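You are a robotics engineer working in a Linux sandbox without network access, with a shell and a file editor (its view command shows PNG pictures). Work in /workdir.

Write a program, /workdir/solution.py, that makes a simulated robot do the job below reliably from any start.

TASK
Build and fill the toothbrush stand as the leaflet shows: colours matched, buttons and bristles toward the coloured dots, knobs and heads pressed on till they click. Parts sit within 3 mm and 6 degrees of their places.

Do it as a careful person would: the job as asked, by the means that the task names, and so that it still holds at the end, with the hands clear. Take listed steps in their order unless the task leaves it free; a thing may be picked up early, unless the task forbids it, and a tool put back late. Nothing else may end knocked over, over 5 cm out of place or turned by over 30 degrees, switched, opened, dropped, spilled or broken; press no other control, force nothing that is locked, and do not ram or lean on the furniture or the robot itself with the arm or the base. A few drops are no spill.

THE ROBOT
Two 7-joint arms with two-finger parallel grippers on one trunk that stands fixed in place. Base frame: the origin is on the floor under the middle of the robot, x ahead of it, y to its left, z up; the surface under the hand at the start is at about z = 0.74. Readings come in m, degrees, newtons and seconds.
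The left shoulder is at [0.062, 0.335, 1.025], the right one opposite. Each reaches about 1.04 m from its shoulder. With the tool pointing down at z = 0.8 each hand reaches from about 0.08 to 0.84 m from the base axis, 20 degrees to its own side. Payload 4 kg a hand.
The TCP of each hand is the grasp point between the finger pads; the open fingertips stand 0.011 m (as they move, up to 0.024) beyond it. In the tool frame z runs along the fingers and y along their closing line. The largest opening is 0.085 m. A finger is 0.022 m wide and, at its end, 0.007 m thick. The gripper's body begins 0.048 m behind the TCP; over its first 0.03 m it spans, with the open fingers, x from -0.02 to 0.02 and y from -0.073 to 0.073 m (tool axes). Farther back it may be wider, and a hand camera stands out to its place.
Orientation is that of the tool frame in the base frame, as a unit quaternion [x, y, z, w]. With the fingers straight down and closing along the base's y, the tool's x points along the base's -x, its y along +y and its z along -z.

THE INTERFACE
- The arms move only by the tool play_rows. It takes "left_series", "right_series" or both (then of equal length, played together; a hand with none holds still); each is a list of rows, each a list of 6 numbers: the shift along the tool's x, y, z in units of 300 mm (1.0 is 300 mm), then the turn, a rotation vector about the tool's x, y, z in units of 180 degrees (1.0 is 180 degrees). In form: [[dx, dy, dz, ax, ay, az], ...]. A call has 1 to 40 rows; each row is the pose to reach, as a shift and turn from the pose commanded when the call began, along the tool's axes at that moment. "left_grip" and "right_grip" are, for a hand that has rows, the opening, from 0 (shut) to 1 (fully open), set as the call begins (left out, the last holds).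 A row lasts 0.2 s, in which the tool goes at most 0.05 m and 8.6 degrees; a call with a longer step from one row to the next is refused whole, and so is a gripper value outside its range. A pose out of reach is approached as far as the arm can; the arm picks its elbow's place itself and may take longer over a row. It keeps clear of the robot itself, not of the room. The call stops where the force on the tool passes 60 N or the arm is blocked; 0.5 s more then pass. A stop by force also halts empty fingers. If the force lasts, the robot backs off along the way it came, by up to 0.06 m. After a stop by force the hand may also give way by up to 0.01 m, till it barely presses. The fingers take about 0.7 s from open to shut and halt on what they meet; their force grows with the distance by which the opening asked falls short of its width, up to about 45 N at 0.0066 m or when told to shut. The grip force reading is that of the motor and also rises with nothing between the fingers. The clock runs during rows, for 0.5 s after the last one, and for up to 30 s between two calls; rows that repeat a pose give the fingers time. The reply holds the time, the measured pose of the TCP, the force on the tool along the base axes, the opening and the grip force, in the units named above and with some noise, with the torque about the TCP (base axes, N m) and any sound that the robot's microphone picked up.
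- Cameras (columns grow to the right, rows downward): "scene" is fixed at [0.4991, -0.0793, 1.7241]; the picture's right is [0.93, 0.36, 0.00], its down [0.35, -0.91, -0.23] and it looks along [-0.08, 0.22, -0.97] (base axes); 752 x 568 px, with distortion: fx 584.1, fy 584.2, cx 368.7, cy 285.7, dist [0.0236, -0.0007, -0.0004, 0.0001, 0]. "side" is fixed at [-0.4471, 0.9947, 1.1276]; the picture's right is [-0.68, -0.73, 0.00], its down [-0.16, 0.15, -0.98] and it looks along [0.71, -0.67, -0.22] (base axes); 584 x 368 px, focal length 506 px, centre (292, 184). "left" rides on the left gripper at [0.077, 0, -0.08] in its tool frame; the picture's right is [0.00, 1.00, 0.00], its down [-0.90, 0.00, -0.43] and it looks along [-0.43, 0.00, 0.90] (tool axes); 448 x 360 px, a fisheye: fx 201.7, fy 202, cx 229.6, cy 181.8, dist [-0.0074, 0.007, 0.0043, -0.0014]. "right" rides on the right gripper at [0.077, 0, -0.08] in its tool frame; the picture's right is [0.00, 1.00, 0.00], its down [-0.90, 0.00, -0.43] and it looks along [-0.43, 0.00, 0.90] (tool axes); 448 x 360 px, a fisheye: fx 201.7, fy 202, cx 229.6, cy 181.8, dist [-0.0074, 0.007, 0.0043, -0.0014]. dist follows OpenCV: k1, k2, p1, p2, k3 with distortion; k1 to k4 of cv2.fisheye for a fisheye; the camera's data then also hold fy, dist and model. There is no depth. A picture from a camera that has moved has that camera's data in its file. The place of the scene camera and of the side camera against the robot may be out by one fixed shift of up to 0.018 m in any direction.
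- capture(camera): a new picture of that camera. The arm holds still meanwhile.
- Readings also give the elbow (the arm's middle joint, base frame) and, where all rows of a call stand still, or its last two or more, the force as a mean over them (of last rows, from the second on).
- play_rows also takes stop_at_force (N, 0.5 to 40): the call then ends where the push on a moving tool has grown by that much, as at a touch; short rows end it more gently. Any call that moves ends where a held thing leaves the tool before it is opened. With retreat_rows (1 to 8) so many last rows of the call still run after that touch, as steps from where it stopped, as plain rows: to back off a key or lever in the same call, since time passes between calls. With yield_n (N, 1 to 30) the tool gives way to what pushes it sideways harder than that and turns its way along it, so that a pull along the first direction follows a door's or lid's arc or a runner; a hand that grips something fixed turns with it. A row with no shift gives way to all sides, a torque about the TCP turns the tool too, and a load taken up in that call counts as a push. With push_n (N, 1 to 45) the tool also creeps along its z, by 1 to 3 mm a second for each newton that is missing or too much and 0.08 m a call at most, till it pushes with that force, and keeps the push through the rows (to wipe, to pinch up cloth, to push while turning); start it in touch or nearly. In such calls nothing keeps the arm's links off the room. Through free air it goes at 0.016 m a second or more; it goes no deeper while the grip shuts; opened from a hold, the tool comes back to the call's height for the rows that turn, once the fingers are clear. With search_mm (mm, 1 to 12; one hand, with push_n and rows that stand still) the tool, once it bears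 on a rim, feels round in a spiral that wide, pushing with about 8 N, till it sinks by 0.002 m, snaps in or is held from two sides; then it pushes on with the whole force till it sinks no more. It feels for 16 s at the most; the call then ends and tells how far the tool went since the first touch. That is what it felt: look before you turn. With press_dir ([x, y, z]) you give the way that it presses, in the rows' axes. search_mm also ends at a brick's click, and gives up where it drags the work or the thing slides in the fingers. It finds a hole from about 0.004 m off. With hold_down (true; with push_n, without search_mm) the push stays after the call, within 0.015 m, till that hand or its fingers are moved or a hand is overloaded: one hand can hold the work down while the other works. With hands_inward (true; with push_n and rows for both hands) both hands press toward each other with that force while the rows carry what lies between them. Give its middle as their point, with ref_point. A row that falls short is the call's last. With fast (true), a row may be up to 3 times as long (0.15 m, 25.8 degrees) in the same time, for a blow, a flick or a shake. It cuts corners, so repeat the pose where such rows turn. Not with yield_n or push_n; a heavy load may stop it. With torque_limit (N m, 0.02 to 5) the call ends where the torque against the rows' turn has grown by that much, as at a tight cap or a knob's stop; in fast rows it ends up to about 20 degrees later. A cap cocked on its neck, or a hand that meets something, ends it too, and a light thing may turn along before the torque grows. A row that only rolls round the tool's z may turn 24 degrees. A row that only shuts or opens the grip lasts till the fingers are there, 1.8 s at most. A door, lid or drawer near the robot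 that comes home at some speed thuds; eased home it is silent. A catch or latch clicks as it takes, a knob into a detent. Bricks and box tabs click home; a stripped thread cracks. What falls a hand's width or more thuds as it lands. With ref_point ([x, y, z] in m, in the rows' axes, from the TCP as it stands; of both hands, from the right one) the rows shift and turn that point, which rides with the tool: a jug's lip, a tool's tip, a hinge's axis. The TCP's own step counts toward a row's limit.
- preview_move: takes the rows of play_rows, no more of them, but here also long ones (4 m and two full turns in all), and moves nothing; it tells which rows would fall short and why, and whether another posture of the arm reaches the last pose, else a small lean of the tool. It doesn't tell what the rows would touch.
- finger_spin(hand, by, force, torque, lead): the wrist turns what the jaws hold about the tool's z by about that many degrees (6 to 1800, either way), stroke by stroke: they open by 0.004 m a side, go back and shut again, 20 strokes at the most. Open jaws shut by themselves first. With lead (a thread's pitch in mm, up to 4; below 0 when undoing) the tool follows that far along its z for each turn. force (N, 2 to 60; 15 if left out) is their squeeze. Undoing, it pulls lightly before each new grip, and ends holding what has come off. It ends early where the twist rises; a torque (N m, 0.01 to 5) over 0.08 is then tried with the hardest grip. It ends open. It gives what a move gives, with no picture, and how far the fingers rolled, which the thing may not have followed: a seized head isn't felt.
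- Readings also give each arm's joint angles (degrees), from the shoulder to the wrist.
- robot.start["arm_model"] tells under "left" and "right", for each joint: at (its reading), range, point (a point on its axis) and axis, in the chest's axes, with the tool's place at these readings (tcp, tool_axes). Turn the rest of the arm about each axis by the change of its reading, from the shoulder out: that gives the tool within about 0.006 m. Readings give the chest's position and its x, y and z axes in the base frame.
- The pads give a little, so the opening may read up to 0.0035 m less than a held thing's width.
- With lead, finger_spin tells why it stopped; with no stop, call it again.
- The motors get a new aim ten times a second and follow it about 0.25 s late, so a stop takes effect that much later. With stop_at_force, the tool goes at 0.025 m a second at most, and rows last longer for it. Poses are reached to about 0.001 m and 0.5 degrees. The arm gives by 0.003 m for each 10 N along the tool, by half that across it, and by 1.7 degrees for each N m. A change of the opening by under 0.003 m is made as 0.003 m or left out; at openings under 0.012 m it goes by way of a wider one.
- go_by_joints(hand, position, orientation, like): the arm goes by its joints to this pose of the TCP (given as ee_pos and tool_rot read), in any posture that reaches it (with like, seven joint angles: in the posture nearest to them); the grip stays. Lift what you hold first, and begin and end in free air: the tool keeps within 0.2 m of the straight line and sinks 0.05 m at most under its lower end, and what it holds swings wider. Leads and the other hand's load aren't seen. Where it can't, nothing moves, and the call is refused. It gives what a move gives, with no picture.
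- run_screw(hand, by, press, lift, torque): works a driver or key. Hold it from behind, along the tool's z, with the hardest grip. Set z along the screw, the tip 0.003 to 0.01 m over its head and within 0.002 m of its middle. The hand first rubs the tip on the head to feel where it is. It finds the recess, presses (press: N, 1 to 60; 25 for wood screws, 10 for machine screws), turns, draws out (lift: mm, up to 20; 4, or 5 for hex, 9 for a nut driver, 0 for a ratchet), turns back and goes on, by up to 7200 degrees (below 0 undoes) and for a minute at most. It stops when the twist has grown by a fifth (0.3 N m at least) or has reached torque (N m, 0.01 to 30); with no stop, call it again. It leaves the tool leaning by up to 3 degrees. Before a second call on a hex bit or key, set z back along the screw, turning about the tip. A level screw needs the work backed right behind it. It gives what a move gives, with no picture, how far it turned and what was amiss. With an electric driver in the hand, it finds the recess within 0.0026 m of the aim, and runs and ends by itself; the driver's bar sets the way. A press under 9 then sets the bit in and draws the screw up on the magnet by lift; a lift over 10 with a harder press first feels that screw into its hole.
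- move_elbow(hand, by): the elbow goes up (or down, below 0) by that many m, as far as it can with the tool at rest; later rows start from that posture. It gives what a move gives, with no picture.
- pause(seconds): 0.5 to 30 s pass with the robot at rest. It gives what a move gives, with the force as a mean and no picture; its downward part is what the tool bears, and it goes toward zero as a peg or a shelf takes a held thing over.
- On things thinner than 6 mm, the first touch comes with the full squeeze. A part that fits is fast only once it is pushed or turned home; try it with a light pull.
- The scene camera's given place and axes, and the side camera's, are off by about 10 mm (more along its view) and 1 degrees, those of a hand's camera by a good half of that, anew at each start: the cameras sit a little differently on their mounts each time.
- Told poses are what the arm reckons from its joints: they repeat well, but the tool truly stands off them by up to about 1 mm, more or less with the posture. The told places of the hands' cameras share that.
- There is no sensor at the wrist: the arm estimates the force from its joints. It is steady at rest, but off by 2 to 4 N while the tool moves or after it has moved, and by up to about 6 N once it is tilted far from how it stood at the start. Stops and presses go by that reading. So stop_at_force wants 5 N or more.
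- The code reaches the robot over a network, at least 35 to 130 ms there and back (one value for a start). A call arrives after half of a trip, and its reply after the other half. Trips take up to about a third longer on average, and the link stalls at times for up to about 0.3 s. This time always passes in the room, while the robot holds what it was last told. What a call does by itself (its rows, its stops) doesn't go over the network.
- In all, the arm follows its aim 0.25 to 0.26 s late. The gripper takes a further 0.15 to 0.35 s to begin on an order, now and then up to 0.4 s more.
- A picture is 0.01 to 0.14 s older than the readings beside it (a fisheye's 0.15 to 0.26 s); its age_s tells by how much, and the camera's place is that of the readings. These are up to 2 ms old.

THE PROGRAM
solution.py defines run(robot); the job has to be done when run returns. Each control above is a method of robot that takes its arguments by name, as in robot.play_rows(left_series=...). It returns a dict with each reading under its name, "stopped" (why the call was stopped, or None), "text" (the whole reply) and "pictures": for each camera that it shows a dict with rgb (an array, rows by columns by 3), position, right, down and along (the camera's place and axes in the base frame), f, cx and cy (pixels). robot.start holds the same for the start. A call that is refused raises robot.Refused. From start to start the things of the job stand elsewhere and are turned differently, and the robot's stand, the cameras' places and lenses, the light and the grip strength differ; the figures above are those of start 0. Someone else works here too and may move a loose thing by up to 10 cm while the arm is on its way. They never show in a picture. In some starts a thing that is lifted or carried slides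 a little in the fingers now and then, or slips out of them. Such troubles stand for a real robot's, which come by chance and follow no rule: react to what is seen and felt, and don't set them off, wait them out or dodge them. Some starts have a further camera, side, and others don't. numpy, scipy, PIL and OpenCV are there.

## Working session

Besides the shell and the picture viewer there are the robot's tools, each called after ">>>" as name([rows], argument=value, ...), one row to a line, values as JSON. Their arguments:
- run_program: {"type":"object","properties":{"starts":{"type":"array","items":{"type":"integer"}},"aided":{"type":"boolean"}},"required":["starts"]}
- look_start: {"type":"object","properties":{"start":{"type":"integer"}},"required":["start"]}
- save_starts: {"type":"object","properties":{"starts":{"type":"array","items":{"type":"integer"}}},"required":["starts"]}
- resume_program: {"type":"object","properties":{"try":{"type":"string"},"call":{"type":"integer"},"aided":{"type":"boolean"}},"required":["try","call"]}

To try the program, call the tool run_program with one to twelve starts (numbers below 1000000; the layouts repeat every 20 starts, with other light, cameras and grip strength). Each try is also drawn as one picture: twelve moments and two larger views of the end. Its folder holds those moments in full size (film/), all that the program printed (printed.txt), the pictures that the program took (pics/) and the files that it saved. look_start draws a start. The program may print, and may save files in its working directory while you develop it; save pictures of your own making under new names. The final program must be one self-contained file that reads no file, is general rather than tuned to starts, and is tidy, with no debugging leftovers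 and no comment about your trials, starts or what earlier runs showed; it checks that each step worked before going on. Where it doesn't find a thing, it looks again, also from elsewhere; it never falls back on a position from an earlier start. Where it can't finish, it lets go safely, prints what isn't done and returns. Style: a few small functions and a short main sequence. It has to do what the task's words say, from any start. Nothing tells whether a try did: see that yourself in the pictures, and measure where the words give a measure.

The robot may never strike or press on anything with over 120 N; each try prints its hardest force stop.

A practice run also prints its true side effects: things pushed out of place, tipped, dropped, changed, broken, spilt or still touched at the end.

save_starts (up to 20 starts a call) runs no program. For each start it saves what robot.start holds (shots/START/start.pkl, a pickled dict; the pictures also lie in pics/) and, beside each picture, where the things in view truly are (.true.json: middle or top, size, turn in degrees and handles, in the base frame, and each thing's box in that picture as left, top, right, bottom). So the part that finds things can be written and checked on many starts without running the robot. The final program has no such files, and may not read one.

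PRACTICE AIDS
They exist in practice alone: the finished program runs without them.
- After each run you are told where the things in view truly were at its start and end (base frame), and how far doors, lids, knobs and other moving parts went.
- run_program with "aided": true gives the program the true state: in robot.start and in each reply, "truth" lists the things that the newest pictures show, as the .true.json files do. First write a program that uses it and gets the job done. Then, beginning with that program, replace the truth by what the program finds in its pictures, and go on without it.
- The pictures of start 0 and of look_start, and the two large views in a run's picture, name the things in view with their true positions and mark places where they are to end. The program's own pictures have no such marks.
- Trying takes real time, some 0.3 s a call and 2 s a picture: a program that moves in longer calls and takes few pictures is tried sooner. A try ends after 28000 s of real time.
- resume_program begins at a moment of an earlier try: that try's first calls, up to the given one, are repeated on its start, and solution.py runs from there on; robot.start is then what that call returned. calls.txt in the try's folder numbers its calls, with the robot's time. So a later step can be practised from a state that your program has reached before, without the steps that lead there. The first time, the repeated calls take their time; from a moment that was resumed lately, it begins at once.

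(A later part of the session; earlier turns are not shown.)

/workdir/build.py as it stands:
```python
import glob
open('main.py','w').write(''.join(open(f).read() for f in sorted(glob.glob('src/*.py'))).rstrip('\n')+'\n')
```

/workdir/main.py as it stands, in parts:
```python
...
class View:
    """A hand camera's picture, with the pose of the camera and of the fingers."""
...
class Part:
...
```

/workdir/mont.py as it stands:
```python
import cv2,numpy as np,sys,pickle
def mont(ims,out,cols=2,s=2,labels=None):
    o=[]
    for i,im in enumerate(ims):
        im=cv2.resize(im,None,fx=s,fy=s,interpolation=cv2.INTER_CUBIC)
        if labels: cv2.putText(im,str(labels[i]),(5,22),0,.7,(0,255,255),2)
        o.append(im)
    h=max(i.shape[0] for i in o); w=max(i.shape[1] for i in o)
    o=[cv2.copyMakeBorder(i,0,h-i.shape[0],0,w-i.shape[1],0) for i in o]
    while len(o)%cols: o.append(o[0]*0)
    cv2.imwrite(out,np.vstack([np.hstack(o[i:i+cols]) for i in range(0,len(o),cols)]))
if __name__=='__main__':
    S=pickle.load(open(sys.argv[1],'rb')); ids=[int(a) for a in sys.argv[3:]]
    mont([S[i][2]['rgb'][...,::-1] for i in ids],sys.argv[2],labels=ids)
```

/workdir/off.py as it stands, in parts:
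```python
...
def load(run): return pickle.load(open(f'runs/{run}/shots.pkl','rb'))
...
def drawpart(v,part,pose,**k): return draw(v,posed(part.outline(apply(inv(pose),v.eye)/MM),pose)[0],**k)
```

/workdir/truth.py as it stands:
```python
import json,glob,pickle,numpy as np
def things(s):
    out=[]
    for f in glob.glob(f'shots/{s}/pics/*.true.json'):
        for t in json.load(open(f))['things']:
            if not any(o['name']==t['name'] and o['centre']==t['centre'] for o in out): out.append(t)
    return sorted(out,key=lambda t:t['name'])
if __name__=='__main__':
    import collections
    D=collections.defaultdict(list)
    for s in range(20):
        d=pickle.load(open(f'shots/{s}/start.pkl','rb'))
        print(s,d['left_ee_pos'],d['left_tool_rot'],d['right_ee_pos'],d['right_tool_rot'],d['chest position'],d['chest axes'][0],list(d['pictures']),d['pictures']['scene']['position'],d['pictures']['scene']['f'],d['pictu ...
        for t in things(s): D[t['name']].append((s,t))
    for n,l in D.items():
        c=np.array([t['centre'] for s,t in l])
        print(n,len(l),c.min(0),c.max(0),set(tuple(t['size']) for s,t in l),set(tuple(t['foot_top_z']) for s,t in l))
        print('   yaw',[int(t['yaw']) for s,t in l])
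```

>>> run_program(starts=[0,2], aided=true)

```text
start 0: the program ran to its end; ended at 552 s after 350 calls; force stops 0; side effects: none; picture: runs/015_start0/film.png
truly, at the start (base frame, m): square post middle [0.405, -0.059, 0.796], turned -90.0 degrees; square post middle [0.405, -0.121, 0.796], turned -90.0 degrees; brush rail middle [0.301, 0.118, 0.745], turned -85.0 degrees; blue drip cup middle [0.549, 0.169, 0.751], turned 57.0 degrees; blue toothbrush handle middle [0.5, 0.413, 0.824], turned -78.0 degrees; green drip cup middle [0.572, 0.322, 0.751], turned -92.0 degrees; green toothbrush handle middle [0.5, 0.529, 0.824], turned -115.0 degrees; red drip cup middle [0.274, 0.52, 0.751], turned -83.0 degrees; red toothbrush handle middle [0.5, 0.355, 0.824], turned -60.0 degrees; purple drip cup middle [0.354, 0.447, 0.751], turned 120.0 degrees; purple toothbrush handle middle [0.5, 0.471, 0.824], turned -98.0 degrees; rinsing beaker middle [0.289, 0.356, 0.776], turned 15.0 degrees; mint toothpaste middle [0.564, 0.04, 0.795], turned -20.0 degrees; sand timer middle [0.289, -0.158, 0.78], turned 139.0 degrees; post knob middle [0.567, -0.126, 0.75], turned -75.0 degrees; post knob middle [0.293, -0.093, 0.75], turned 110.0 degrees
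truly, at the end (base frame, m): square post middle [0.454, 0.277, 0.8], turned 180.0 degrees; square post middle [0.453, 0.022, 0.8], turned -90.0 degrees; brush rail middle [0.301, 0.118, 0.745], turned -85.0 degrees; blue drip cup middle [0.453, 0.227, 0.759], turned 57.0 degrees; blue toothbrush handle middle [0.5, 0.413, 0.824], turned -78.0 degrees; green drip cup middle [0.453, 0.176, 0.759], turned -122.0 degrees; green toothbrush handle middle [0.5, 0.529, 0.824], turned -115.0 degrees; red drip cup middle [0.453, 0.123, 0.759], turned -85.0 degrees; red toothbrush handle middle [0.5, 0.355, 0.824], turned -60.0 degrees; purple drip cup middle [0.453, 0.071, 0.759], turned 119.0 degrees; purple toothbrush handle middle [0.5, 0.471, 0.824], turned -98.0 degrees; rinsing beaker middle [0.289, 0.356, 0.776], turned 15.0 degrees; mint toothpaste middle [0.564, 0.04, 0.795], turned -20.0 degrees; sand timer middle [0.289, -0.158, 0.78], turned 139.0 degrees; post knob middle [0.567, -0.126, 0.75], turned -75.0 degrees; post knob middle [0.293, -0.093, 0.75], turned 110.0 degrees
  plan = bench.plan(part)
  File "/workdir/dev.py", line 33, in g
    try: r=f(*a,**k)
           ~^^^^^^^^
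  File "/workdir/main.py", line 794, in plan
    picks, puts = self.strains(part, part.pose, hang), self.strains(part, self.goal(part, self.base), hang)
                  ~~~~~~~~~~~~^^^^^^^^^^^^^^^^^^^^^^^
  File "/workdir/main.py", line 782, in strains
    height = headroom(spot_of(pose)[None], tops, hang)[0]
                      ~~~~~~~^^^^^^
  File "/workdir/main.py", line 64, in spot_of
    return pose[:3, 3]
           ~~~~^^^^^^^
TypeError: 'NoneType' object is not subscriptable

cpu 19 clock 552 placed 6 post@345:search

start 2: the program ran to its end; ended at 337 s after 202 calls; force stops 0; side effects: none; picture: runs/015_start2/film.png
truly, at the start (base frame, m): square post middle [0.405, -0.159, 0.796], turned -90.0 degrees; square post middle [0.405, -0.221, 0.796], turned -90.0 degrees; brush rail middle [0.261, 0.049, 0.745], turned -79.0 degrees; blue drip cup middle [0.425, 0.481, 0.751], turned -10.0 degrees; blue toothbrush handle middle [0.5, 0.313, 0.824], turned -78.0 degrees; green drip cup middle [0.42, 0.364, 0.751], turned -179.0 degrees; green toothbrush handle middle [0.5, 0.429, 0.824], turned -115.0 degrees; red drip cup middle [0.231, 0.372, 0.751], turned 56.0 degrees; red toothbrush handle middle [0.5, 0.255, 0.824], turned -60.0 degrees; purple drip cup middle [0.402, 0.263, 0.751], turned 34.0 degrees; purple toothbrush handle middle [0.5, 0.371, 0.824], turned -98.0 degrees; rinsing beaker middle [0.581, 0.296, 0.776], turned 55.0 degrees; mint toothpaste middle [0.581, -0.093, 0.795], turned -81.0 degrees; sand timer middle [0.458, -0.263, 0.78], turned 136.0 degrees; post knob middle [0.276, -0.179, 0.75], turned 24.0 degrees; post knob middle [0.553, -0.003, 0.75], turned 11.0 degrees
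truly, at the end (base frame, m): square post middle [0.454, 0.178, 0.8], turned -180.0 degrees; square post middle [0.453, -0.078, 0.8], turned 180.0 degrees; brush rail middle [0.453, 0.049, 0.835], turned -90.0 degrees; blue drip cup middle [0.454, 0.127, 0.759], turned -41.0 degrees; blue toothbrush handle middle [0.5, 0.313, 0.824], turned -78.0 degrees; green drip cup middle [0.453, 0.076, 0.759], turned 135.0 degrees; green toothbrush handle middle [0.5, 0.429, 0.824], turned -115.0 degrees; red drip cup middle [0.454, 0.023, 0.759], turned 61.0 degrees; red toothbrush handle middle [0.5, 0.255, 0.824], turned -60.0 degrees; purple drip cup middle [0.453, -0.029, 0.759], turned 4.0 degrees; purple toothbrush handle middle [0.5, 0.371, 0.824], turned -98.0 degrees; rinsing beaker middle [0.581, 0.296, 0.776], turned 55.0 degrees; mint toothpaste middle [0.581, -0.093, 0.795], turned -81.0 degrees; sand timer middle [0.458, -0.263, 0.78], turned 136.0 degrees; post knob middle [0.276, -0.179, 0.75], turned 24.0 degrees; post knob middle [0.553, -0.003, 0.75], turned 11.0 degrees
Stopped: no hand can take it to its place
cpu 15 clock 337 placed 7 knob@200:no hand can take it to its place
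```

```bash
cd /workdir; wc -l main.py; cut -c1-200 runs/015_start2/log.txt | grep -v '^ *[0-9]* *[0-9]*     [lr] play  ' | head -150
```

```text
931 main.py
   2    8     l go_b  [ 379.7  400.2 1100.4] F [-1.6 -2.6 -0.7] w85.1 g0 q347 [ 10.  95. 123.] 
   4   11     r go_b  [ 379.3 -400.5 1100. ] F [0.5 1.9 1.1] w85.1 g0 q347 [ -4.  94. 123.] 
   7   16   view 0 left
  10   19   view 1 left
  13   21   view 2 left
  16   24   view 3 left
  19   27   view 4 left
  22   30   view 5 left
  25   35   view 6 left
  28   38   view 7 left
  28   38 calib [ 4.   2.6 10. ] [ 0.1  0.2 -0.1] [417.4  50.7 758.5][0. 0. 0.]
  31   42   view 8 left
  34   45   view 9 left
  37   48   view 10 left
  40   52   view 11 left
  42   56     l go_b  [ 379.6  400.5 1100.3] F [ 0.1 -1.8  0.2] w85.1 g0 q347 [  4.  94. 123.] 
  45   59   view 12 right
  48   62   view 13 right
  51   64   view 14 right
  54   67   view 15 right
  57   70   view 16 right
  60   73   view 17 right
  63   78   view 18 right
  66   81   view 19 right
  66   81 calib [-2.6 -1.   4.4] [-0.6 -0.3 -0.1] [417.4  51.  758.3][0. 0. 0.]
  69   84   view 20 right
  72   87   view 21 right
  75   90   view 22 right
  78   92   view 23 right
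  78   92   fit find_leaflet marks.<lambda> [8, 9, 10, 11, 20, 21, 22, 23] sup 0.98 d [13.6  1.1 -2. ] [ 0.1 -2.3  0.7] -> [651.   31.1 738. ] -3.3
  78   92   fit locate red handle.body [11, 10, 20] sup 0.89 d [-1.9  0.7  0. ] [ -0.    0.  -17.3] -> [499.4 255.6 744.3] -17.3
  78   92   fit locate red handle.outline [11, 10, 20] sup 0.85 d [0.2 0.1 0. ] [0.  0.  8.7] -> [499.5 255.8 744.3] 35.4
  78   92   fit locate green handle.body [11, 10, 8] sup 0.87 d [2.4 2.1 0. ] [ -0.   -0.  -15.8] -> [499.7 429.1 744.3] -15.8
  78   92   fit locate green handle.outline [11, 10, 8] sup 0.78 d [ 0.2  0.1 -0. ] [ -0.   -0.  -12.1] -> [499.9 429.3 744.3] 0.1
  78   92   fit locate blue handle.body [9, 11, 8] sup 0.83 d [ 2.1 -1.7  0. ] [ 0.   0.  -3.4] -> [499.4 313.3 744.3] -3.4
  78   92   fit locate blue handle.outline [9, 11, 8] sup 0.83 d [0.2 0.2 0. ] [0.  0.  6.6] -> [499.6 313.5 744.4] 15.2
  78   92   fit locate purple handle.body [10, 8, 21] sup 0.82 d [1.5 0.2 0. ] [-0.   0.   0.2] -> [498.9 371.2 744.4] 0.2
  78   92   fit locate purple handle.outline [10, 8, 21] sup 0.78 d [-0.  0.  0.] [ -0.    0.  -14.8] -> [498.9 371.2 744.4] -2.6
  78   92   fit locate red head.body [23, 8, 20] sup 0.99 d [-0.1  0.9 -0. ] [0. 0. 1.] -> [ 505.3 -152.1  749.3] 1.0
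  78   92   fit locate red head.outline [23, 8, 20] sup 0.97 d [ 0.1  0.1 -1.8] [-0. -0. -1.] -> [ 505.3 -152.   747.5] 8.0
  78   92   fit locate green head.body [20, 21, 9] sup 0.96 d [-0.6  1.  -0. ] [ 0.   0.  -0.1] -> [ 504.7 -248.   749.3] -0.1
  78   92   fit locate green head.outline [20, 21, 9] sup 0.92 d [ 0.1 -0.6 -2. ] [-0.  -0.   0.9] -> [ 505.  -248.6  747.2] 16.8
  78   92   fit locate blue head.body [20, 21, 23] sup 0.94 d [-0.2  0.5 -0. ] [ 0.   0.  -0.1] -> [ 505.1 -200.6  749.3] -0.1
  78   92   fit locate blue head.outline [20, 21, 23] sup 0.94 d [ 0.3  0.2 -3.2] [-0.   0.   0.3] -> [ 505.5 -200.5  746.1] -11.7
  78   92   fit locate purple head.body [20, 22, 9] sup 0.93 d [-0.5  0.5 -0. ] [ 0.   0.  -0.1] -> [ 504.8 -296.5  749.3] -0.1
  78   92   fit locate purple head.outline [20, 22, 9] sup 0.95 d [ 0.2  0.1 -2.4] [-0.  -0.  -0.2] -> [ 505.  -296.5  746.8] -32.3
  78   92   fit locate rail.body [8, 9, 10, 11, 20, 21, 22, 23] sup 0.90 d [ 1.   1.3 -1.7] [ 0.  0. -1.] -> [261.1  49.4 738.6] 10.8
  78   92   fit locate post.body [20, 9, 22] sup 0.76 d [-0.6  1.8 -0. ] [-0. -0. -0.] -> [ 404.7 -219.2  744.3] -0.0
  78   92   fit locate post.outline [20, 9, 22] sup 0.82 d [ 0.1 -0.4 -2.2] [ 0.  -0.  -4.5] -> [ 404.8 -219.7  742.1] -0.5
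  78   92   fit locate post.body [23, 21, 22] sup 0.78 d [-0.3 -1.1 -0. ] [ 0. -0.  0.] -> [ 405.  -158.1  744.3] 0.0
  78   92   fit locate post.outline [23, 21, 22] sup 0.76 d [ 0.1  0.  -0. ] [ 0. -0.  0.] -> [ 405.1 -158.1  744.3] 0.1
  78   92   fit locate red cup.body [10, 9, 21] sup 0.76 d [ 2.1  1.  -0. ] [-0.   0.   0.5] -> [231.5 372.  740.3] 0.5
  78   92   fit locate green cup.body [9, 8, 11] sup 0.74 d [-0.8  0.8 -0. ] [-0.  -0.  -7.3] -> [420.6 363.8 740.3] -7.3
  78   92   fit locate blue cup.body [8, 9, 11] sup 0.67 d [-0.8 -3.1 -0. ] [ 0.   0.  -8.4] -> [424.6 479.9 740.3] -8.4
  78   92   fit locate purple cup.body [8, 20, 11] sup 0.79 d [ 0.5  0.2 -1.2] [ 0.  -0.  -0.8] -> [401.9 263.2 739.2] -0.8
  78   92   fit locate beaker.body [8, 11, 20] sup 0.86 d [-1.3  1.1 -0. ] [0.  0.  1.5] -> [580.  296.  740.3] 1.5
  78   92   fit locate timer.body [23, 20, 21] sup 0.94 d [ 0.9 -1.1 -2.3] [-0.  0. -0.] -> [ 458.3 -262.1  738. ] -0.0
  78   92   fit locate tube.body [23, 8, 21] sup 0.95 d [ 4.3 -3.4  0. ] [-0.  -0.   0.2] -> [581.7 -92.4 740.3] 0.2
  78   92   fit locate tube.outline [23, 8, 21] sup 0.83 d [0.4 0.2 0. ] [-0.   0.   2.2] -> [582.1 -92.1 740.4] 10.4
  78   92   fit locate knob.body [8, 20, 21] sup 0.93 d [ 3.4 -1.2 -0. ] [-0.  -0.   0.1] -> [552.7  -2.2 740.3] 0.1
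  78   92   fit locate knob.body [21, 22, 9] sup 0.88 d [-1.7 -1.  -0. ] [0.  0.  0.3] -> [ 275.6 -178.   740.3] 0.3
  78   92 ===== red cup [231.5 372.  740.3][ 0.5  0.  -0. ]
  78   92   plan red cup 3.7 left grip [196. -24.] turn 0
  80  107     r go_b  [ 379.6 -399.9 1099.9] F [ 1.   1.8 -0.9] w85.1 g0 q347 [  2.  95. 123.] 
  81  109     l play {'left_grip': 0.659} [ 380.1  399.9 1100. ] F [ 0.2 -0.8 -0.8] w56.3 g0 q347 [  4.  94. 123.] 
  85  115   view 24 left
  85  115   fit locate red cup.body [24] sup 0.98 d [ 4.   0.5 -0. ] [-0.   0.  -4.8] -> [231.5 372.5 740.3] -4.8
  85  115   plan red cup 3.5 left grip [190. -24.] turn 0
  87  122     l play {'stop_at_force': 7} [238.9 373.8 775.6] F [-0.7 -0.1 -0.6] w56.3 g0 q347 [  2. 133.   3.] 
  88  124     l play {'left_grip': 0.0} [239.  373.8 775.8] F [-0.8 -0.1 -0.1] w38.1 g40 q347 [  2. 133.   3.] 
  91  129   view 25 left
  91  129   fit seen_in_hand red cup.outline [25] sup 0.92 d [-0.9 -0.5  1.3] [ 0.  0. -0.] -> [452.3  25.1 786.5] -0.0
  91  129   fit seen_goal marks.<lambda> [25] sup 0.69 d [-0.6 -0.4 -0. ] [-0.  -0.  -0.1] -> [416.8  50.3 758.5] -0.1
  93  132     l play {'stop_at_force': 6} [462.3  26.1 785.4] F [-1.3 -0.6  1.9] w38.1 g40 q347 [ -6.  74. -37.] ['stopped in row 1 (left hand): TOUCH']
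  94  133     l play {'left_grip': 0.659} [462.3  26.1 785.4] F [-1.2 -0.7  1.3] w55.7 g0 q347 [ -6.  74. -37.] 
  97  135   view 26 left
  97  135   fit confirm red cup.outline [26] sup 0.85 d [ 1.6 -0.2 -0. ] [0.  0.  6.7] -> [454.4  24.  748.5] 6.6
  97  135 ===== green cup [420.6 363.8 740.3][-7.3 -0.  -0. ]
  97  135   plan green cup 3.1 left grip [338. -12.] turn -60
  98  136     l play {'left_grip': 0.659} [462.   25.4 899.6] F [-1.1  0.6 -2.9] w55.7 g0 q347 [ -6.  69. -40.] 
 102  143   view 27 left
 102  143   fit locate green cup.body [27] sup 0.99 d [ 1.3 -0.8  0. ] [-0. -0.  0.] -> [419.9 365.  740.3] 0.0
 102  143   plan green cup 3.1 left grip [330. -12.] turn -45
 104  151     l play {'stop_at_force': 7} [416.2 366.8 777.2] F [-1.7  0.  -0.6] w55.7 g0 q347 [  2. 132. -85.] 
 105  153     l play {'left_grip': 0.0} [416.  367.1 777.3] F [-2.4 -0.6 -0.1] w37.8 g41 q347 [  2. 132. -85.] 
 108  158   view 28 left
 108  158   fit seen_in_hand green cup.outline [28] sup 0.85 d [-0.  -0.6  0.1] [ 0.   0.1 -0. ] -> [452.   76.6 786.6] -45.2
 108  158   fit seen_goal marks.<lambda> [28] sup 0.88 d [-0.6 -0.4  0. ] [ 0. -0. -0.] -> [416.8  50.3 758.5] -0.0
 110  160     l play {'stop_at_force': 6} [451.7  80.6 784.9] F [ 0.5 -0.1  1.3] w37.8 g41 q347 [   4.  112. -106.] ['stopped in row 1 (left hand): TOUCH']
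 111  162     l play {'left_grip': 0.659} [451.7  80.6 784.8] F [ 0.6 -0.3  0.6] w56.3 g0 q347 [   4.  112. -106.] 
 114  164   view 29 left
 114  164   fit confirm green cup.outline [29] sup 0.86 d [-0.2 -0.1 -0. ] [ 0. -0.  1.] -> [452.7  76.4 748.5] -44.1
 114  164 ===== blue cup [424.6 479.9 740.3][-8.4  0.   0. ]
 114  164   plan blue cup 2.5 left grip [322.   0.] turn -45
 115  165     l play {'left_grip': 0.659} [451.2  80.5 900.2] F [ 1.2 -0.7  0.2] w56.3 g0 q347 [  12.  106. -115.] 
 118  170   view 30 left
 118  170   fit locate blue cup.body [30] sup 1.00 d [-2.5  1.6  0. ] [0. 0. 0.] -> [424.  481.5 740.3] 0.0
 118  170   plan blue cup 2.5 left grip [315.   0.] turn -30
 120  178     l play {'stop_at_force': 7} [424.  481.5 777.1] F [-0.6  0.3 -2.2] w56.3 g0 q347 [ 23. 117. -86.] 
 121  180     l play {'left_grip': 0.0} [424.  481.4 777.4] F [-0.5  0.3 -2.2] w37.1 g41 q347 [ 23. 117. -86.] 
 124  185   view 31 left
 124  185   fit seen_in_hand blue cup.outline [31] sup 0.78 d [ 0.8 -0.7 -0.6] [0.  0.3 0. ] -> [452.7 128.8 787.6] -29.7
 124  185   fit seen_goal marks.<lambda> [31] sup 0.59 d [-0.3 -0.5 -0. ] [-0. -0. -0.] -> [417.1  50.3 758.5] -0.0
 126  188     l play {'stop_at_force': 6} [454.4 127.9 785.2] F [-1.3  0.4 -0.2] w37.1 g40 q347 [  13.  107. -119.] ['stopped in row 1 (left hand): TOUCH']
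 127  189     l play {'left_grip': 0.659} [454.4 127.9 785.2] F [-1.3  0.3 -0.5] w56.3 g0 q347 [  13.  107. -119.] 
 130  192   view 32 left
 130  192   fit confirm blue cup.outline [32] sup 0.98 d [ 1.1  0.1 -0. ] [0. 0. 0.] -> [454.1 127.8 748.5] -30.0
 130  192 ===== purple cup [401.9 263.2 739.2][-0.8 -0.   0. ]
 130  192   plan purple cup 2.5 left grip [299.   0.] turn -30
 131  192     l play {'left_grip': 0.659} [453.5 128.9 900. ] F [-0.4 -1.  -0.4] w56.3 g0 q347 [  17.  101. -122.] 
 134  196   view 33 left
 134  196   fit locate purple cup.body [33] sup 0.94 d [-0.7 -0.   0. ] [ 0.  0. -0.] -> [401.1 263.2 740.3] -0.0
 134  196   plan purple cup 2.5 left grip [300.   0.] turn -30
 136  204     l play {'stop_at_force': 7} [400.5 263.  776.1] F [-2.1 -0.7 -1. ] w56.3 g0 q347 [  15.  126. -110.] 
 137  206     l play {'left_grip': 0.0} [400.3 262.8 776.1] F [-1.8 -0.6 -0.2] w38.1 g41 q347 [  15.  125. -110.] 
 140  211   view 34 left
 140  211   fit seen_in_hand purple cup.outline [34] sup 0.85 d [ 0.4 -0.6 -0.4] [ 0.   0.9 -0. ] -> [451.9 -27.  786.9] -29.7
 140  211   fit seen_goal marks.<lambda> [34] sup 1.00 d [-0.5 -0.3  0. ] [-0.  0. -0.] -> [416.9  50.5 758.5] -0.0
 142  213     l play {'stop_at_force': 6} [453.5 -27.3 784.2] F [-0.3 -1.4 -0.7] w38.1 g41 q347 [  10.   88. -123.] ['stopped in row 1 (left hand): TOUCH']
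 143  215     l play {'left_grip': 0.659} [452.9 -27.9 784.3] F [-0.2 -0.9 -0.8] w57.0 g0 q347 [  10.   88. -123.] 
 146  217   view 35 left
 146  217   fit confirm purple cup.outline [35] sup 0.93 d [ 0.8 -0.1 -0. ] [ 0.   0.  -0.1] -> [453.4 -28.1 748.5] -30.1
 146  217 ===== post [ 404.8 -219.7  742.1][-0.5 -0.  -0. ]
 146  217   plan post 2.8 right grip [-91.  -0.] turn 0
 148  232     l go_b  [ 380.4  399.6 1099.9] F [-0.2 -0.9 -1.6] w57.0 g0 q347 [  4.  95. 123.] 
 149  233     r play {'right_grip': 0.4} [ 379.8 -399.8 1100.1] F [0.6 0.7 0.9] w33.9 g0 q347 [  2.  94. 123.] 
 152  238   view 36 right
 152  238   fit locate post.body [36] sup 0.83 d [ 2.   3.7 -0. ] [-0.   0.  -0.2] -> [ 404.9 -220.   744.3] -0.2
 152  238   fit locate post.outline [36] sup 0.79 d [ 0.8 -0.   0. ] [ 0.  -0.   3.3] -> [ 404.9 -219.2  744.3] 91.2
 152  238   plan post 2.5 right grip [-89.   0.] turn 0
 154  242     r play {'stop_at_force': 7} [ 404.8 -219.5  820.2] F [ 0.3 -0.1  1.3] w33.9 g0 q347 [ -7. 120.  68.] 
 155  244     r play {'right_grip': 0.0} [ 404.8 -219.5  820.3] F [-0.1 -0.2  0.8] w22.1 g40 q347 [ -7. 120.  68.] 
 159  250   view 37 right
 159  250   fit seen_in_hand post.outline [37] sup 0.93 d [-0.  -0.5  0.5] [-0.   0.8 -0. ] -> [454.2 -76.9 786.1] -0.0
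 159  250   fit seen_goal marks.<lambda> [37] sup 0.83 d [ 0.2  0.  -0. ] [-0.  0. -0.] -> [417.6  51.  758.3] -0.0
 161  253     r play {'stop_at_force': 6} [454.5 -77.8 824.7] F [2.5 1.4 1.5] w22.1 g41 q347 [  7. 100. -27.] ['stopped in row 1 (right hand): TOUCH']
 162  254     r play {'right_grip': 0.4} [453.3 -77.  824.4] F [0.8 0.9 0.6] w33.6 g0 q347 [  7.  99. -27.] 
 165  256   view 38 right
 165  256   fit confirm post.outline [38] sup 0.88 d [ 0.4 -0.5 -0. ] [ 0.  -0.  -0.4] -> [454.  -77.5 748.3] -0.4
 165  256 ===== post [ 405.1 -158.1  744.3][ 0.1 -0.   0. ]
 165  256   plan post 2.7 left grip [180.   0.] turn 0
 167  267     r go_b  [ 380.5 -400.1 1099. ] F [2.1 1.1 0.3] w33.6 g0 q347 [  6.  95. 123.] 
 168  268     l play {'left_grip': 0.4} [ 380.5  399.6 1100. ] F [ 1.  -0.1 -1.5] w33.6 g0 q347 [  4.  95. 123.] 
 171  273   view 39 left
 171  273   fit locate post.body [39] sup 0.31 d [-1.9  1.7  0. ] [-0. -0.  0.] -> [ 397.2 -158.4  744.3] 0.0
 171  273   fit locate post.outline [39] sup 0.33 d [0.5 0.1 0. ] [-0.  -0.   0.1] -> [ 397.2 -158.   744.3] 84.1
 171  273   fit locate post.body [39] sup 0.68 d [ 3.2 -0.1 -0. ] [0. 0. 0.] -> [ 404.3 -158.2  744.3] 0.0
 171  273   fit locate post.outline [39] sup 0.67 d [ 0.1 -0.1  0. ] [-0.  -0.   1.1] -> [ 404.4 -158.1  744.3] 85.1
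 171  273   plan post 2.5 left grip [265.   0.] turn 0
 173  280     l play {'stop_at_force': 7} [ 406.4 -158.8  821.2] F [-0.2 -1.8 -0.6] w33.6 g0 q347 [  35.   70. -120.] 
```

```bash
cd /workdir; cut -c1-200 runs/015_start2/log.txt | grep -v '^ *[0-9]* *[0-9]*     [lr] play  ' | tail -n +151; echo; cut -c1-200 runs/015_start0/log.txt | grep -E 'fit|TROUBLE|=====|search' | awk '$1>140' | cut -c1-140 | head -70
```

```text
 174  282     l play {'left_grip': 0.0} [ 406.  -158.9  821. ] F [-1.7 -1.6 -0.7] w22.1 g40 q347 [  35.   70. -120.] 
 178  289   view 40 left
 178  289   fit seen_in_hand post.outline [40] sup 0.36 d [-1.  -0.7  0.2] [-0.   0.5 -0. ] -> [454.5 178.6 787. ] 0.2
 178  289   fit seen_goal marks.<lambda> [40] sup 0.90 d [-0.7 -0.8  0. ] [-0.  -0.  -0.1] -> [416.7  49.9 758.5] -0.1
 180  292     l play {'stop_at_force': 6} [453.3 178.  827.2] F [-0.6 -0.3  0.3] w22.1 g41 q347 [ 19. 109.  -6.] ['stopped in row 1 (left hand): TOUCH']
 181  293     l play {'left_grip': 0.4} [453.2 178.  827.1] F [-1.1 -0.6 -0.6] w33.6 g0 q347 [ 19. 109.  -6.] 
 184  296   view 41 left
 184  296   fit confirm post.outline [41] sup 0.60 d [0.8 0.3 0. ] [-0.  0.  0.] -> [453.6 178.2 748.5] -0.1
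 184  296 ===== rail [261.1  49.4 738.6][10.8  0.   0. ]
 184  296   plan rail 2.5 left grip [281.   0.] turn 0
 185  297     l play {'left_grip': 0.729} [453.5 177.2 947.4] F [-0.7 -1.4 -0.7] w61.4 g0 q347 [ 22. 100. -12.] 
 188  302   view 42 left
 188  302   fit locate rail.body [42] sup 0.99 d [ 0.2 -0.7 -1.5] [-0.5 -0.  -0.4] -> [260.4  49.2 738.8] 10.8
 188  302   plan rail 2.5 left grip [281.  -1.] turn 0
 190  309     l play {'stop_at_force': 7} [259.9  49.5 764.9] F [ 0.2 -1.4 -1.6] w61.4 g0 q347 [  23.  127. -118.] 
 191  311     l play {'left_grip': 0.0} [260.   49.7 764.7] F [-1.  -0.3  1. ] w44.2 g40 q347 [  23.  127. -118.] 
 194  315   view 43 left
 194  315   fit seen_in_hand rail.outline [43] sup 0.79 d [ 0.6 -0.7 -0.8] [-0.   0.3 -0.1] -> [452.5  50.5 881.7] -0.0
 194  315   fit seen_goal marks.<lambda> [43] sup 0.56 d [-0.4 -0.6 -0. ] [-0. -0.  0.] -> [417.   50.1 758.5] 0.0
 196  318     l play {'stop_at_force': 6} [453.8  49.9 854.9] F [-1.   0.1 -0.7] w44.2 g40 q347 [  34.   96. -103.] ['stopped in row 1 (left hand): TOUCH']
 197  319     l play {'left_grip': 0.729} [452.9  48.7 854.9] F [-0.7 -0.5 -0.7] w62.4 g0 q347 [  34.   96. -103.] 
 200  321   view 44 left
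 200  321   fit confirm rail.outline [44] sup 0.83 d [-0.3  0.  -0.8] [ 0. -0. -0.] -> [452.6  50.1 829.7] -0.0
 200  321 ===== knob [552.7  -2.2 740.3][ 0.1 -0.  -0. ]
 200  321 TROUBLE in plan no hand can take it to its place
 202  337     l go_b  [ 380.2  399.4 1099.8] F [ 1.6 -0.2 -1. ] w62.4 g0 q347 [ 10.  95. 123.] 

 145  228   fit confirm purple cup.outline [35] sup 0.96 d [ 0.3 -0.1 -0. ] [ 0. -0.  0.] -> [453.6  71.2 747.9] -0.2
 145  228 ===== post [ 404.6 -120.6  744.3][ 2.7 -0.   0. ]
 149  234   fit locate post.body [36] sup 0.23 d [-3.7  1.3 -0. ] [-0.  -0.   0.1] -> [ 396.9 -121.3  744.4] 0.1
 149  234   fit locate post.outline [36] sup 0.25 d [-0.6 -0.1 -0. ] [ 0.   0.  19.1] -> [ 396.8 -121.9  744.4] 91.2
 149  234   fit locate post.body [36] sup 0.14 d [-4.  -0.4  0. ] [-0. -0. -0.] -> [ 396.6 -121.   744.4] -0.0
 149  234   fit locate post.outline [36] sup 0.20 d [-0.2 -0.3 -0. ] [ 0.  -0.   8.5] -> [ 396.8 -121.3  744.4] 84.5
 149  234   fit locate post.body [36] sup 0.43 d [-2.   0.5 -0. ] [ 0. -0.  0.] -> [ 502.6 -128.2  744.4] 0.0
 149  234   fit locate post.outline [36] sup 0.39 d [-0.1  0.9 -0. ] [-0.  -0.  -2.8] -> [ 501.9 -127.6  744.4] 41.2
 176  270   fit locate post.body [41, 42, 43] sup 0.85 d [-1.2  2.3 -0. ] [-0. -0.  0.] -> [ 404.3 -120.9  744.4] 0.0
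 176  270   fit locate post.outline [41, 42, 43] sup 0.84 d [-0.   0.4 -0. ] [ 0.  -0.   1.4] -> [ 404.2 -120.4  744.3] 1.4
 181  279   fit locate post.body [45] sup 0.21 d [-0.1  1.8 -0. ] [-0. -0.  0.] -> [ 400.1 -122.7  744.4] 0.0
 181  279   fit locate post.outline [45] sup 0.34 d [-0.2 -0.   0. ] [-0.   0.  -2.8] -> [ 399.9 -122.7  744.4] 1.2
 181  279   fit locate post.body [45] sup 0.21 d [-0.1  1.8 -0. ] [-0. -0.  0.] -> [ 400.1 -122.7  744.4] 0.0
 181  279   fit locate post.outline [45] sup 0.34 d [-0.2 -0.   0. ] [-0.   0.  -2.8] -> [ 399.9 -122.7  744.4] 1.2
 181  279   fit locate post.body [45] sup 0.25 d [-0.3  0.1 -0. ] [ 0. -0.  0.] -> [ 499.9 -124.3  744.4] 0.0
 181  279   fit locate post.outline [45] sup 0.28 d [ 0.5  0.3 -0. ] [ 0.   0.  -1.9] -> [ 500.3 -123.9  744.4] 14.1
 209  320   fit locate post.body [50, 51, 52] sup 0.83 d [-0.9  2.  -0. ] [-0. -0.  0.] -> [ 404.5 -121.2  744.4] 0.0
 209  320   fit locate post.outline [50, 51, 52] sup 0.82 d [ 0.1  0.3 -0. ] [ 0.  -0.   3.1] -> [ 404.7 -120.9  744.3] 3.2
 216  343   fit seen_in_hand post.outline [54] sup 0.83 d [0.6 0.8 0.6] [0.  0.3 0. ] -> [453.7  19.6 786. ] 0.3
 216  343   fit seen_goal marks.<lambda> [54] sup 0.83 d [-0.7 -0.2  0. ] [ 0.  -0.  -0.1] -> [416.7 148.7 758.4] -0.1
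 222  349   fit confirm post.outline [55] sup 0.83 d [ 1.2 -0.6 -0. ] [-0.   0.   1.6] -> [453.8  20.1 748.4] 1.6
 222  349 ===== post [199.1  79.  744.4][88.7 -0.   0. ]
 229  371   fit locate post.body [56] sup 0.15 d [ 3.6 -0.3  0. ] [0. 0. 0.] -> [270.7 162.7 744.4] 0.0
 229  371   fit locate post.outline [56] sup 0.28 d [-0.2 -0.3 -0. ] [0.  0.  0.9] -> [270.8 162.4 744.4] 64.9
 229  371   fit locate post.body [56] sup 0.28 d [-0.2  1.6 -0. ] [-0. -0.  0.] -> [178.9 116.6 744.4] 0.0
 229  371   fit locate post.outline [56] sup 0.22 d [ 0.1  0.1 -0. ] [0.  0.  0.9] -> [179.  116.8 744.4] 32.9
 256  409   fit locate post.body [61, 64, 63] sup 0.32 d [-1.7  4.1  0. ] [-0.  0.  0.] -> [ 479.8 -127.1  744.4] 0.0
 256  409   fit locate post.outline [61, 64, 63] sup 0.32 d [ 0.3  0.7 -0. ] [-0.   0.  -0.3] -> [ 479.4 -126.4  744.4] 47.7
 256  409   fit locate post.body [62, 63, 57] sup 0.72 d [ 1.2 -1.5 -0. ] [ 0.  0. -0.] -> [198.7  83.4 744.4] -0.0
 256  409   fit locate post.outline [62, 63, 57] sup 0.61 d [0.2 0.  0. ] [ 0.  -0.   0.4] -> [198.9  83.4 744.4] 0.4
 263  421   fit locate post.body [65] sup 0.25 d [-2.4  0.5 -0. ] [-0. -0.  0.] -> [300.5  71.9 744.4] 0.0
 263  421   fit locate post.outline [65] sup 0.30 d [-0.9  0.3 -0. ] [ 0.   0.  -5.2] -> [299.5  71.9 744.4] 6.9
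 263  421   fit locate post.body [65] sup 0.35 d [-1.9 -0.5 -0. ] [ 0. -0. -0.] -> [297.  110.9 744.4] -0.0
 263  421   fit locate post.outline [65] sup 0.40 d [-0.3 -0.1 -0. ] [ 0.   0.  -1.6] -> [296.9 110.6 744.4] 50.4
 267  426   fit locate post.body [66] sup 0.25 d [-1.2  1.8  0. ] [-0. -0. -0.] -> [307.7 172.4 744.4] -0.0
 267  426   fit locate post.outline [66] sup 0.33 d [-0.2 -0.3  0. ] [-0.  0. -0.] -> [307.5 172.1 744.4] 4.0
 267  426   fit locate post.body [66] sup 0.27 d [-0.3 -1.2  0. ] [ 0. -0. -0.] -> [308.6  97.4 744.4] -0.0
 267  426   fit locate post.outline [66] sup 0.27 d [ 0.5  0.3 -0. ] [-0.  -0.  -5.3] -> [309.   97.9 744.4] 18.7
 294  463   fit locate post.body [72, 73, 67] sup 0.56 d [ 2.  -1.8  0. ] [ 0.  0. -0.] -> [199.5  -9.  744.4] -0.0
 294  463   fit locate post.outline [72, 73, 67] sup 0.44 d [-0.5 -1.8 -0. ] [-0.  -0.   0.1] -> [199.8 -10.8 744.4] 24.1
 301  475   fit locate post.body [75] sup 0.21 d [ 1.5  1.5 -0. ] [-0.  0. -0.] -> [301.2  58.7 744.4] -0.0
 301  475   fit locate post.outline [75] sup 0.20 d [ 0.8  0.2 -0. ] [-0.   0.   2.9] -> [301.2  59.6 744.4] 82.9
 301  475   fit locate post.body [75] sup 0.32 d [-2.2  1.6 -0. ] [-0. -0.  0.] -> [301.6  -1.1 744.4] 0.0
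 301  475   fit locate post.outline [75] sup 0.28 d [ 0.1  2.2 -0. ] [ 0.  -0.   1.4] -> [301.5   1.1 744.4] 5.4
 328  512   fit locate post.body [81, 83, 77] sup 0.77 d [-0.7  0.3 -0. ] [ 0. -0. -0.] -> [404.7 -58.8 744.3] -0.0
 328  512   fit locate post.outline [81, 83, 77] sup 0.72 d [ 0.  -0.2 -0.1] [ 0.  -0.  -2.1] -> [404.8 -59.  744.3] 1.9
 335  524   fit locate post.body [84] sup 0.43 d [ 2.7  1.6 -0. ] [-0.  0.  0.] -> [403.5 -59.5 744.4] 0.0
 335  524   fit locate post.outline [84] sup 0.65 d [ 0.8 -2.3  0. ] [0.  0.  5.8] -> [405.9 -59.1 744.4] 85.9
 342  540   fit seen_in_hand post.outline [85] sup 0.82 d [1.5 0.7 1. ] [0. 1. 0.] -> [457. 277. 785.] -0.2
 342  540   fit seen_goal marks.<lambda> [85] sup 0.90 d [-0.9 -1.1  0.1] [-0. -0. -0.] -> [416.8 148.5 757.9] -0.1
 345  547     l play {'push_n': 10, 'search_mm': 4, 'press_dir': ''} [452.9 276.7 824.6] F [0.4 0.5 1.9] w22.0 g45 q347 [  5. 114.  -4.] ['t
 350  552   fit confirm post.outline [86] sup 0.61 d [1.3 0.5 0. ] [-0.  0.  2.] -> [454.3 276.9 747.9] 1.9
 350  552 ===== rail None
```

```bash
cd /workdir; cat >> off.py <<'E'
class Run:
    def __init__(s,name):
        s.d=pickle.load(open(f'runs/{name}/dev.pkl','rb')); s.ev=s.d['ev']; s.c={}
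    def v(s,i):
        if i not in s.c:
            side,pic,g,hand,op,tr=s.d['views'][i]; s.c[i]=View(pic,s.d['mounts'][side],g,hand,op); s.c[i].truth=tr; s.c[i].id=i
        return s.c[i]
    def raw(s,i): return np.clip(s.v(i).rgb[...,::-1],0,255).astype(np.uint8)
    def fit(s,i,nm=''):
        return [e for e in s.ev if i in e[1] and nm in e[0]][-1]
def partof(nm):
    w=nm.split('.')[0].split(); return Part(w[-1],w[0] if len(w)>1 else None)
if __name__=='__main__':
    import sys
    r=Run(sys.argv[1]); ims=[]; lab=[]
    for a in sys.argv[2:]:
        if a.endswith('r'): ims.append(r.raw(int(a[:-1])))
        else:
            i=int(a); e=[e for e in r.ev if i in e[1] and not e[0].startswith('marks')][-1]; ims.append(drawpart(r.v(i),partof(e[0]),e[3],n=360))
        lab.append(a)
    mont(ims,'v/a.png',cols=min(4,len(ims)),s=1,labels=lab)
E
python off.py 015_start0 8r 9r 10r 11r 20r 21r 22r 23r
```

```text
(no output)
```

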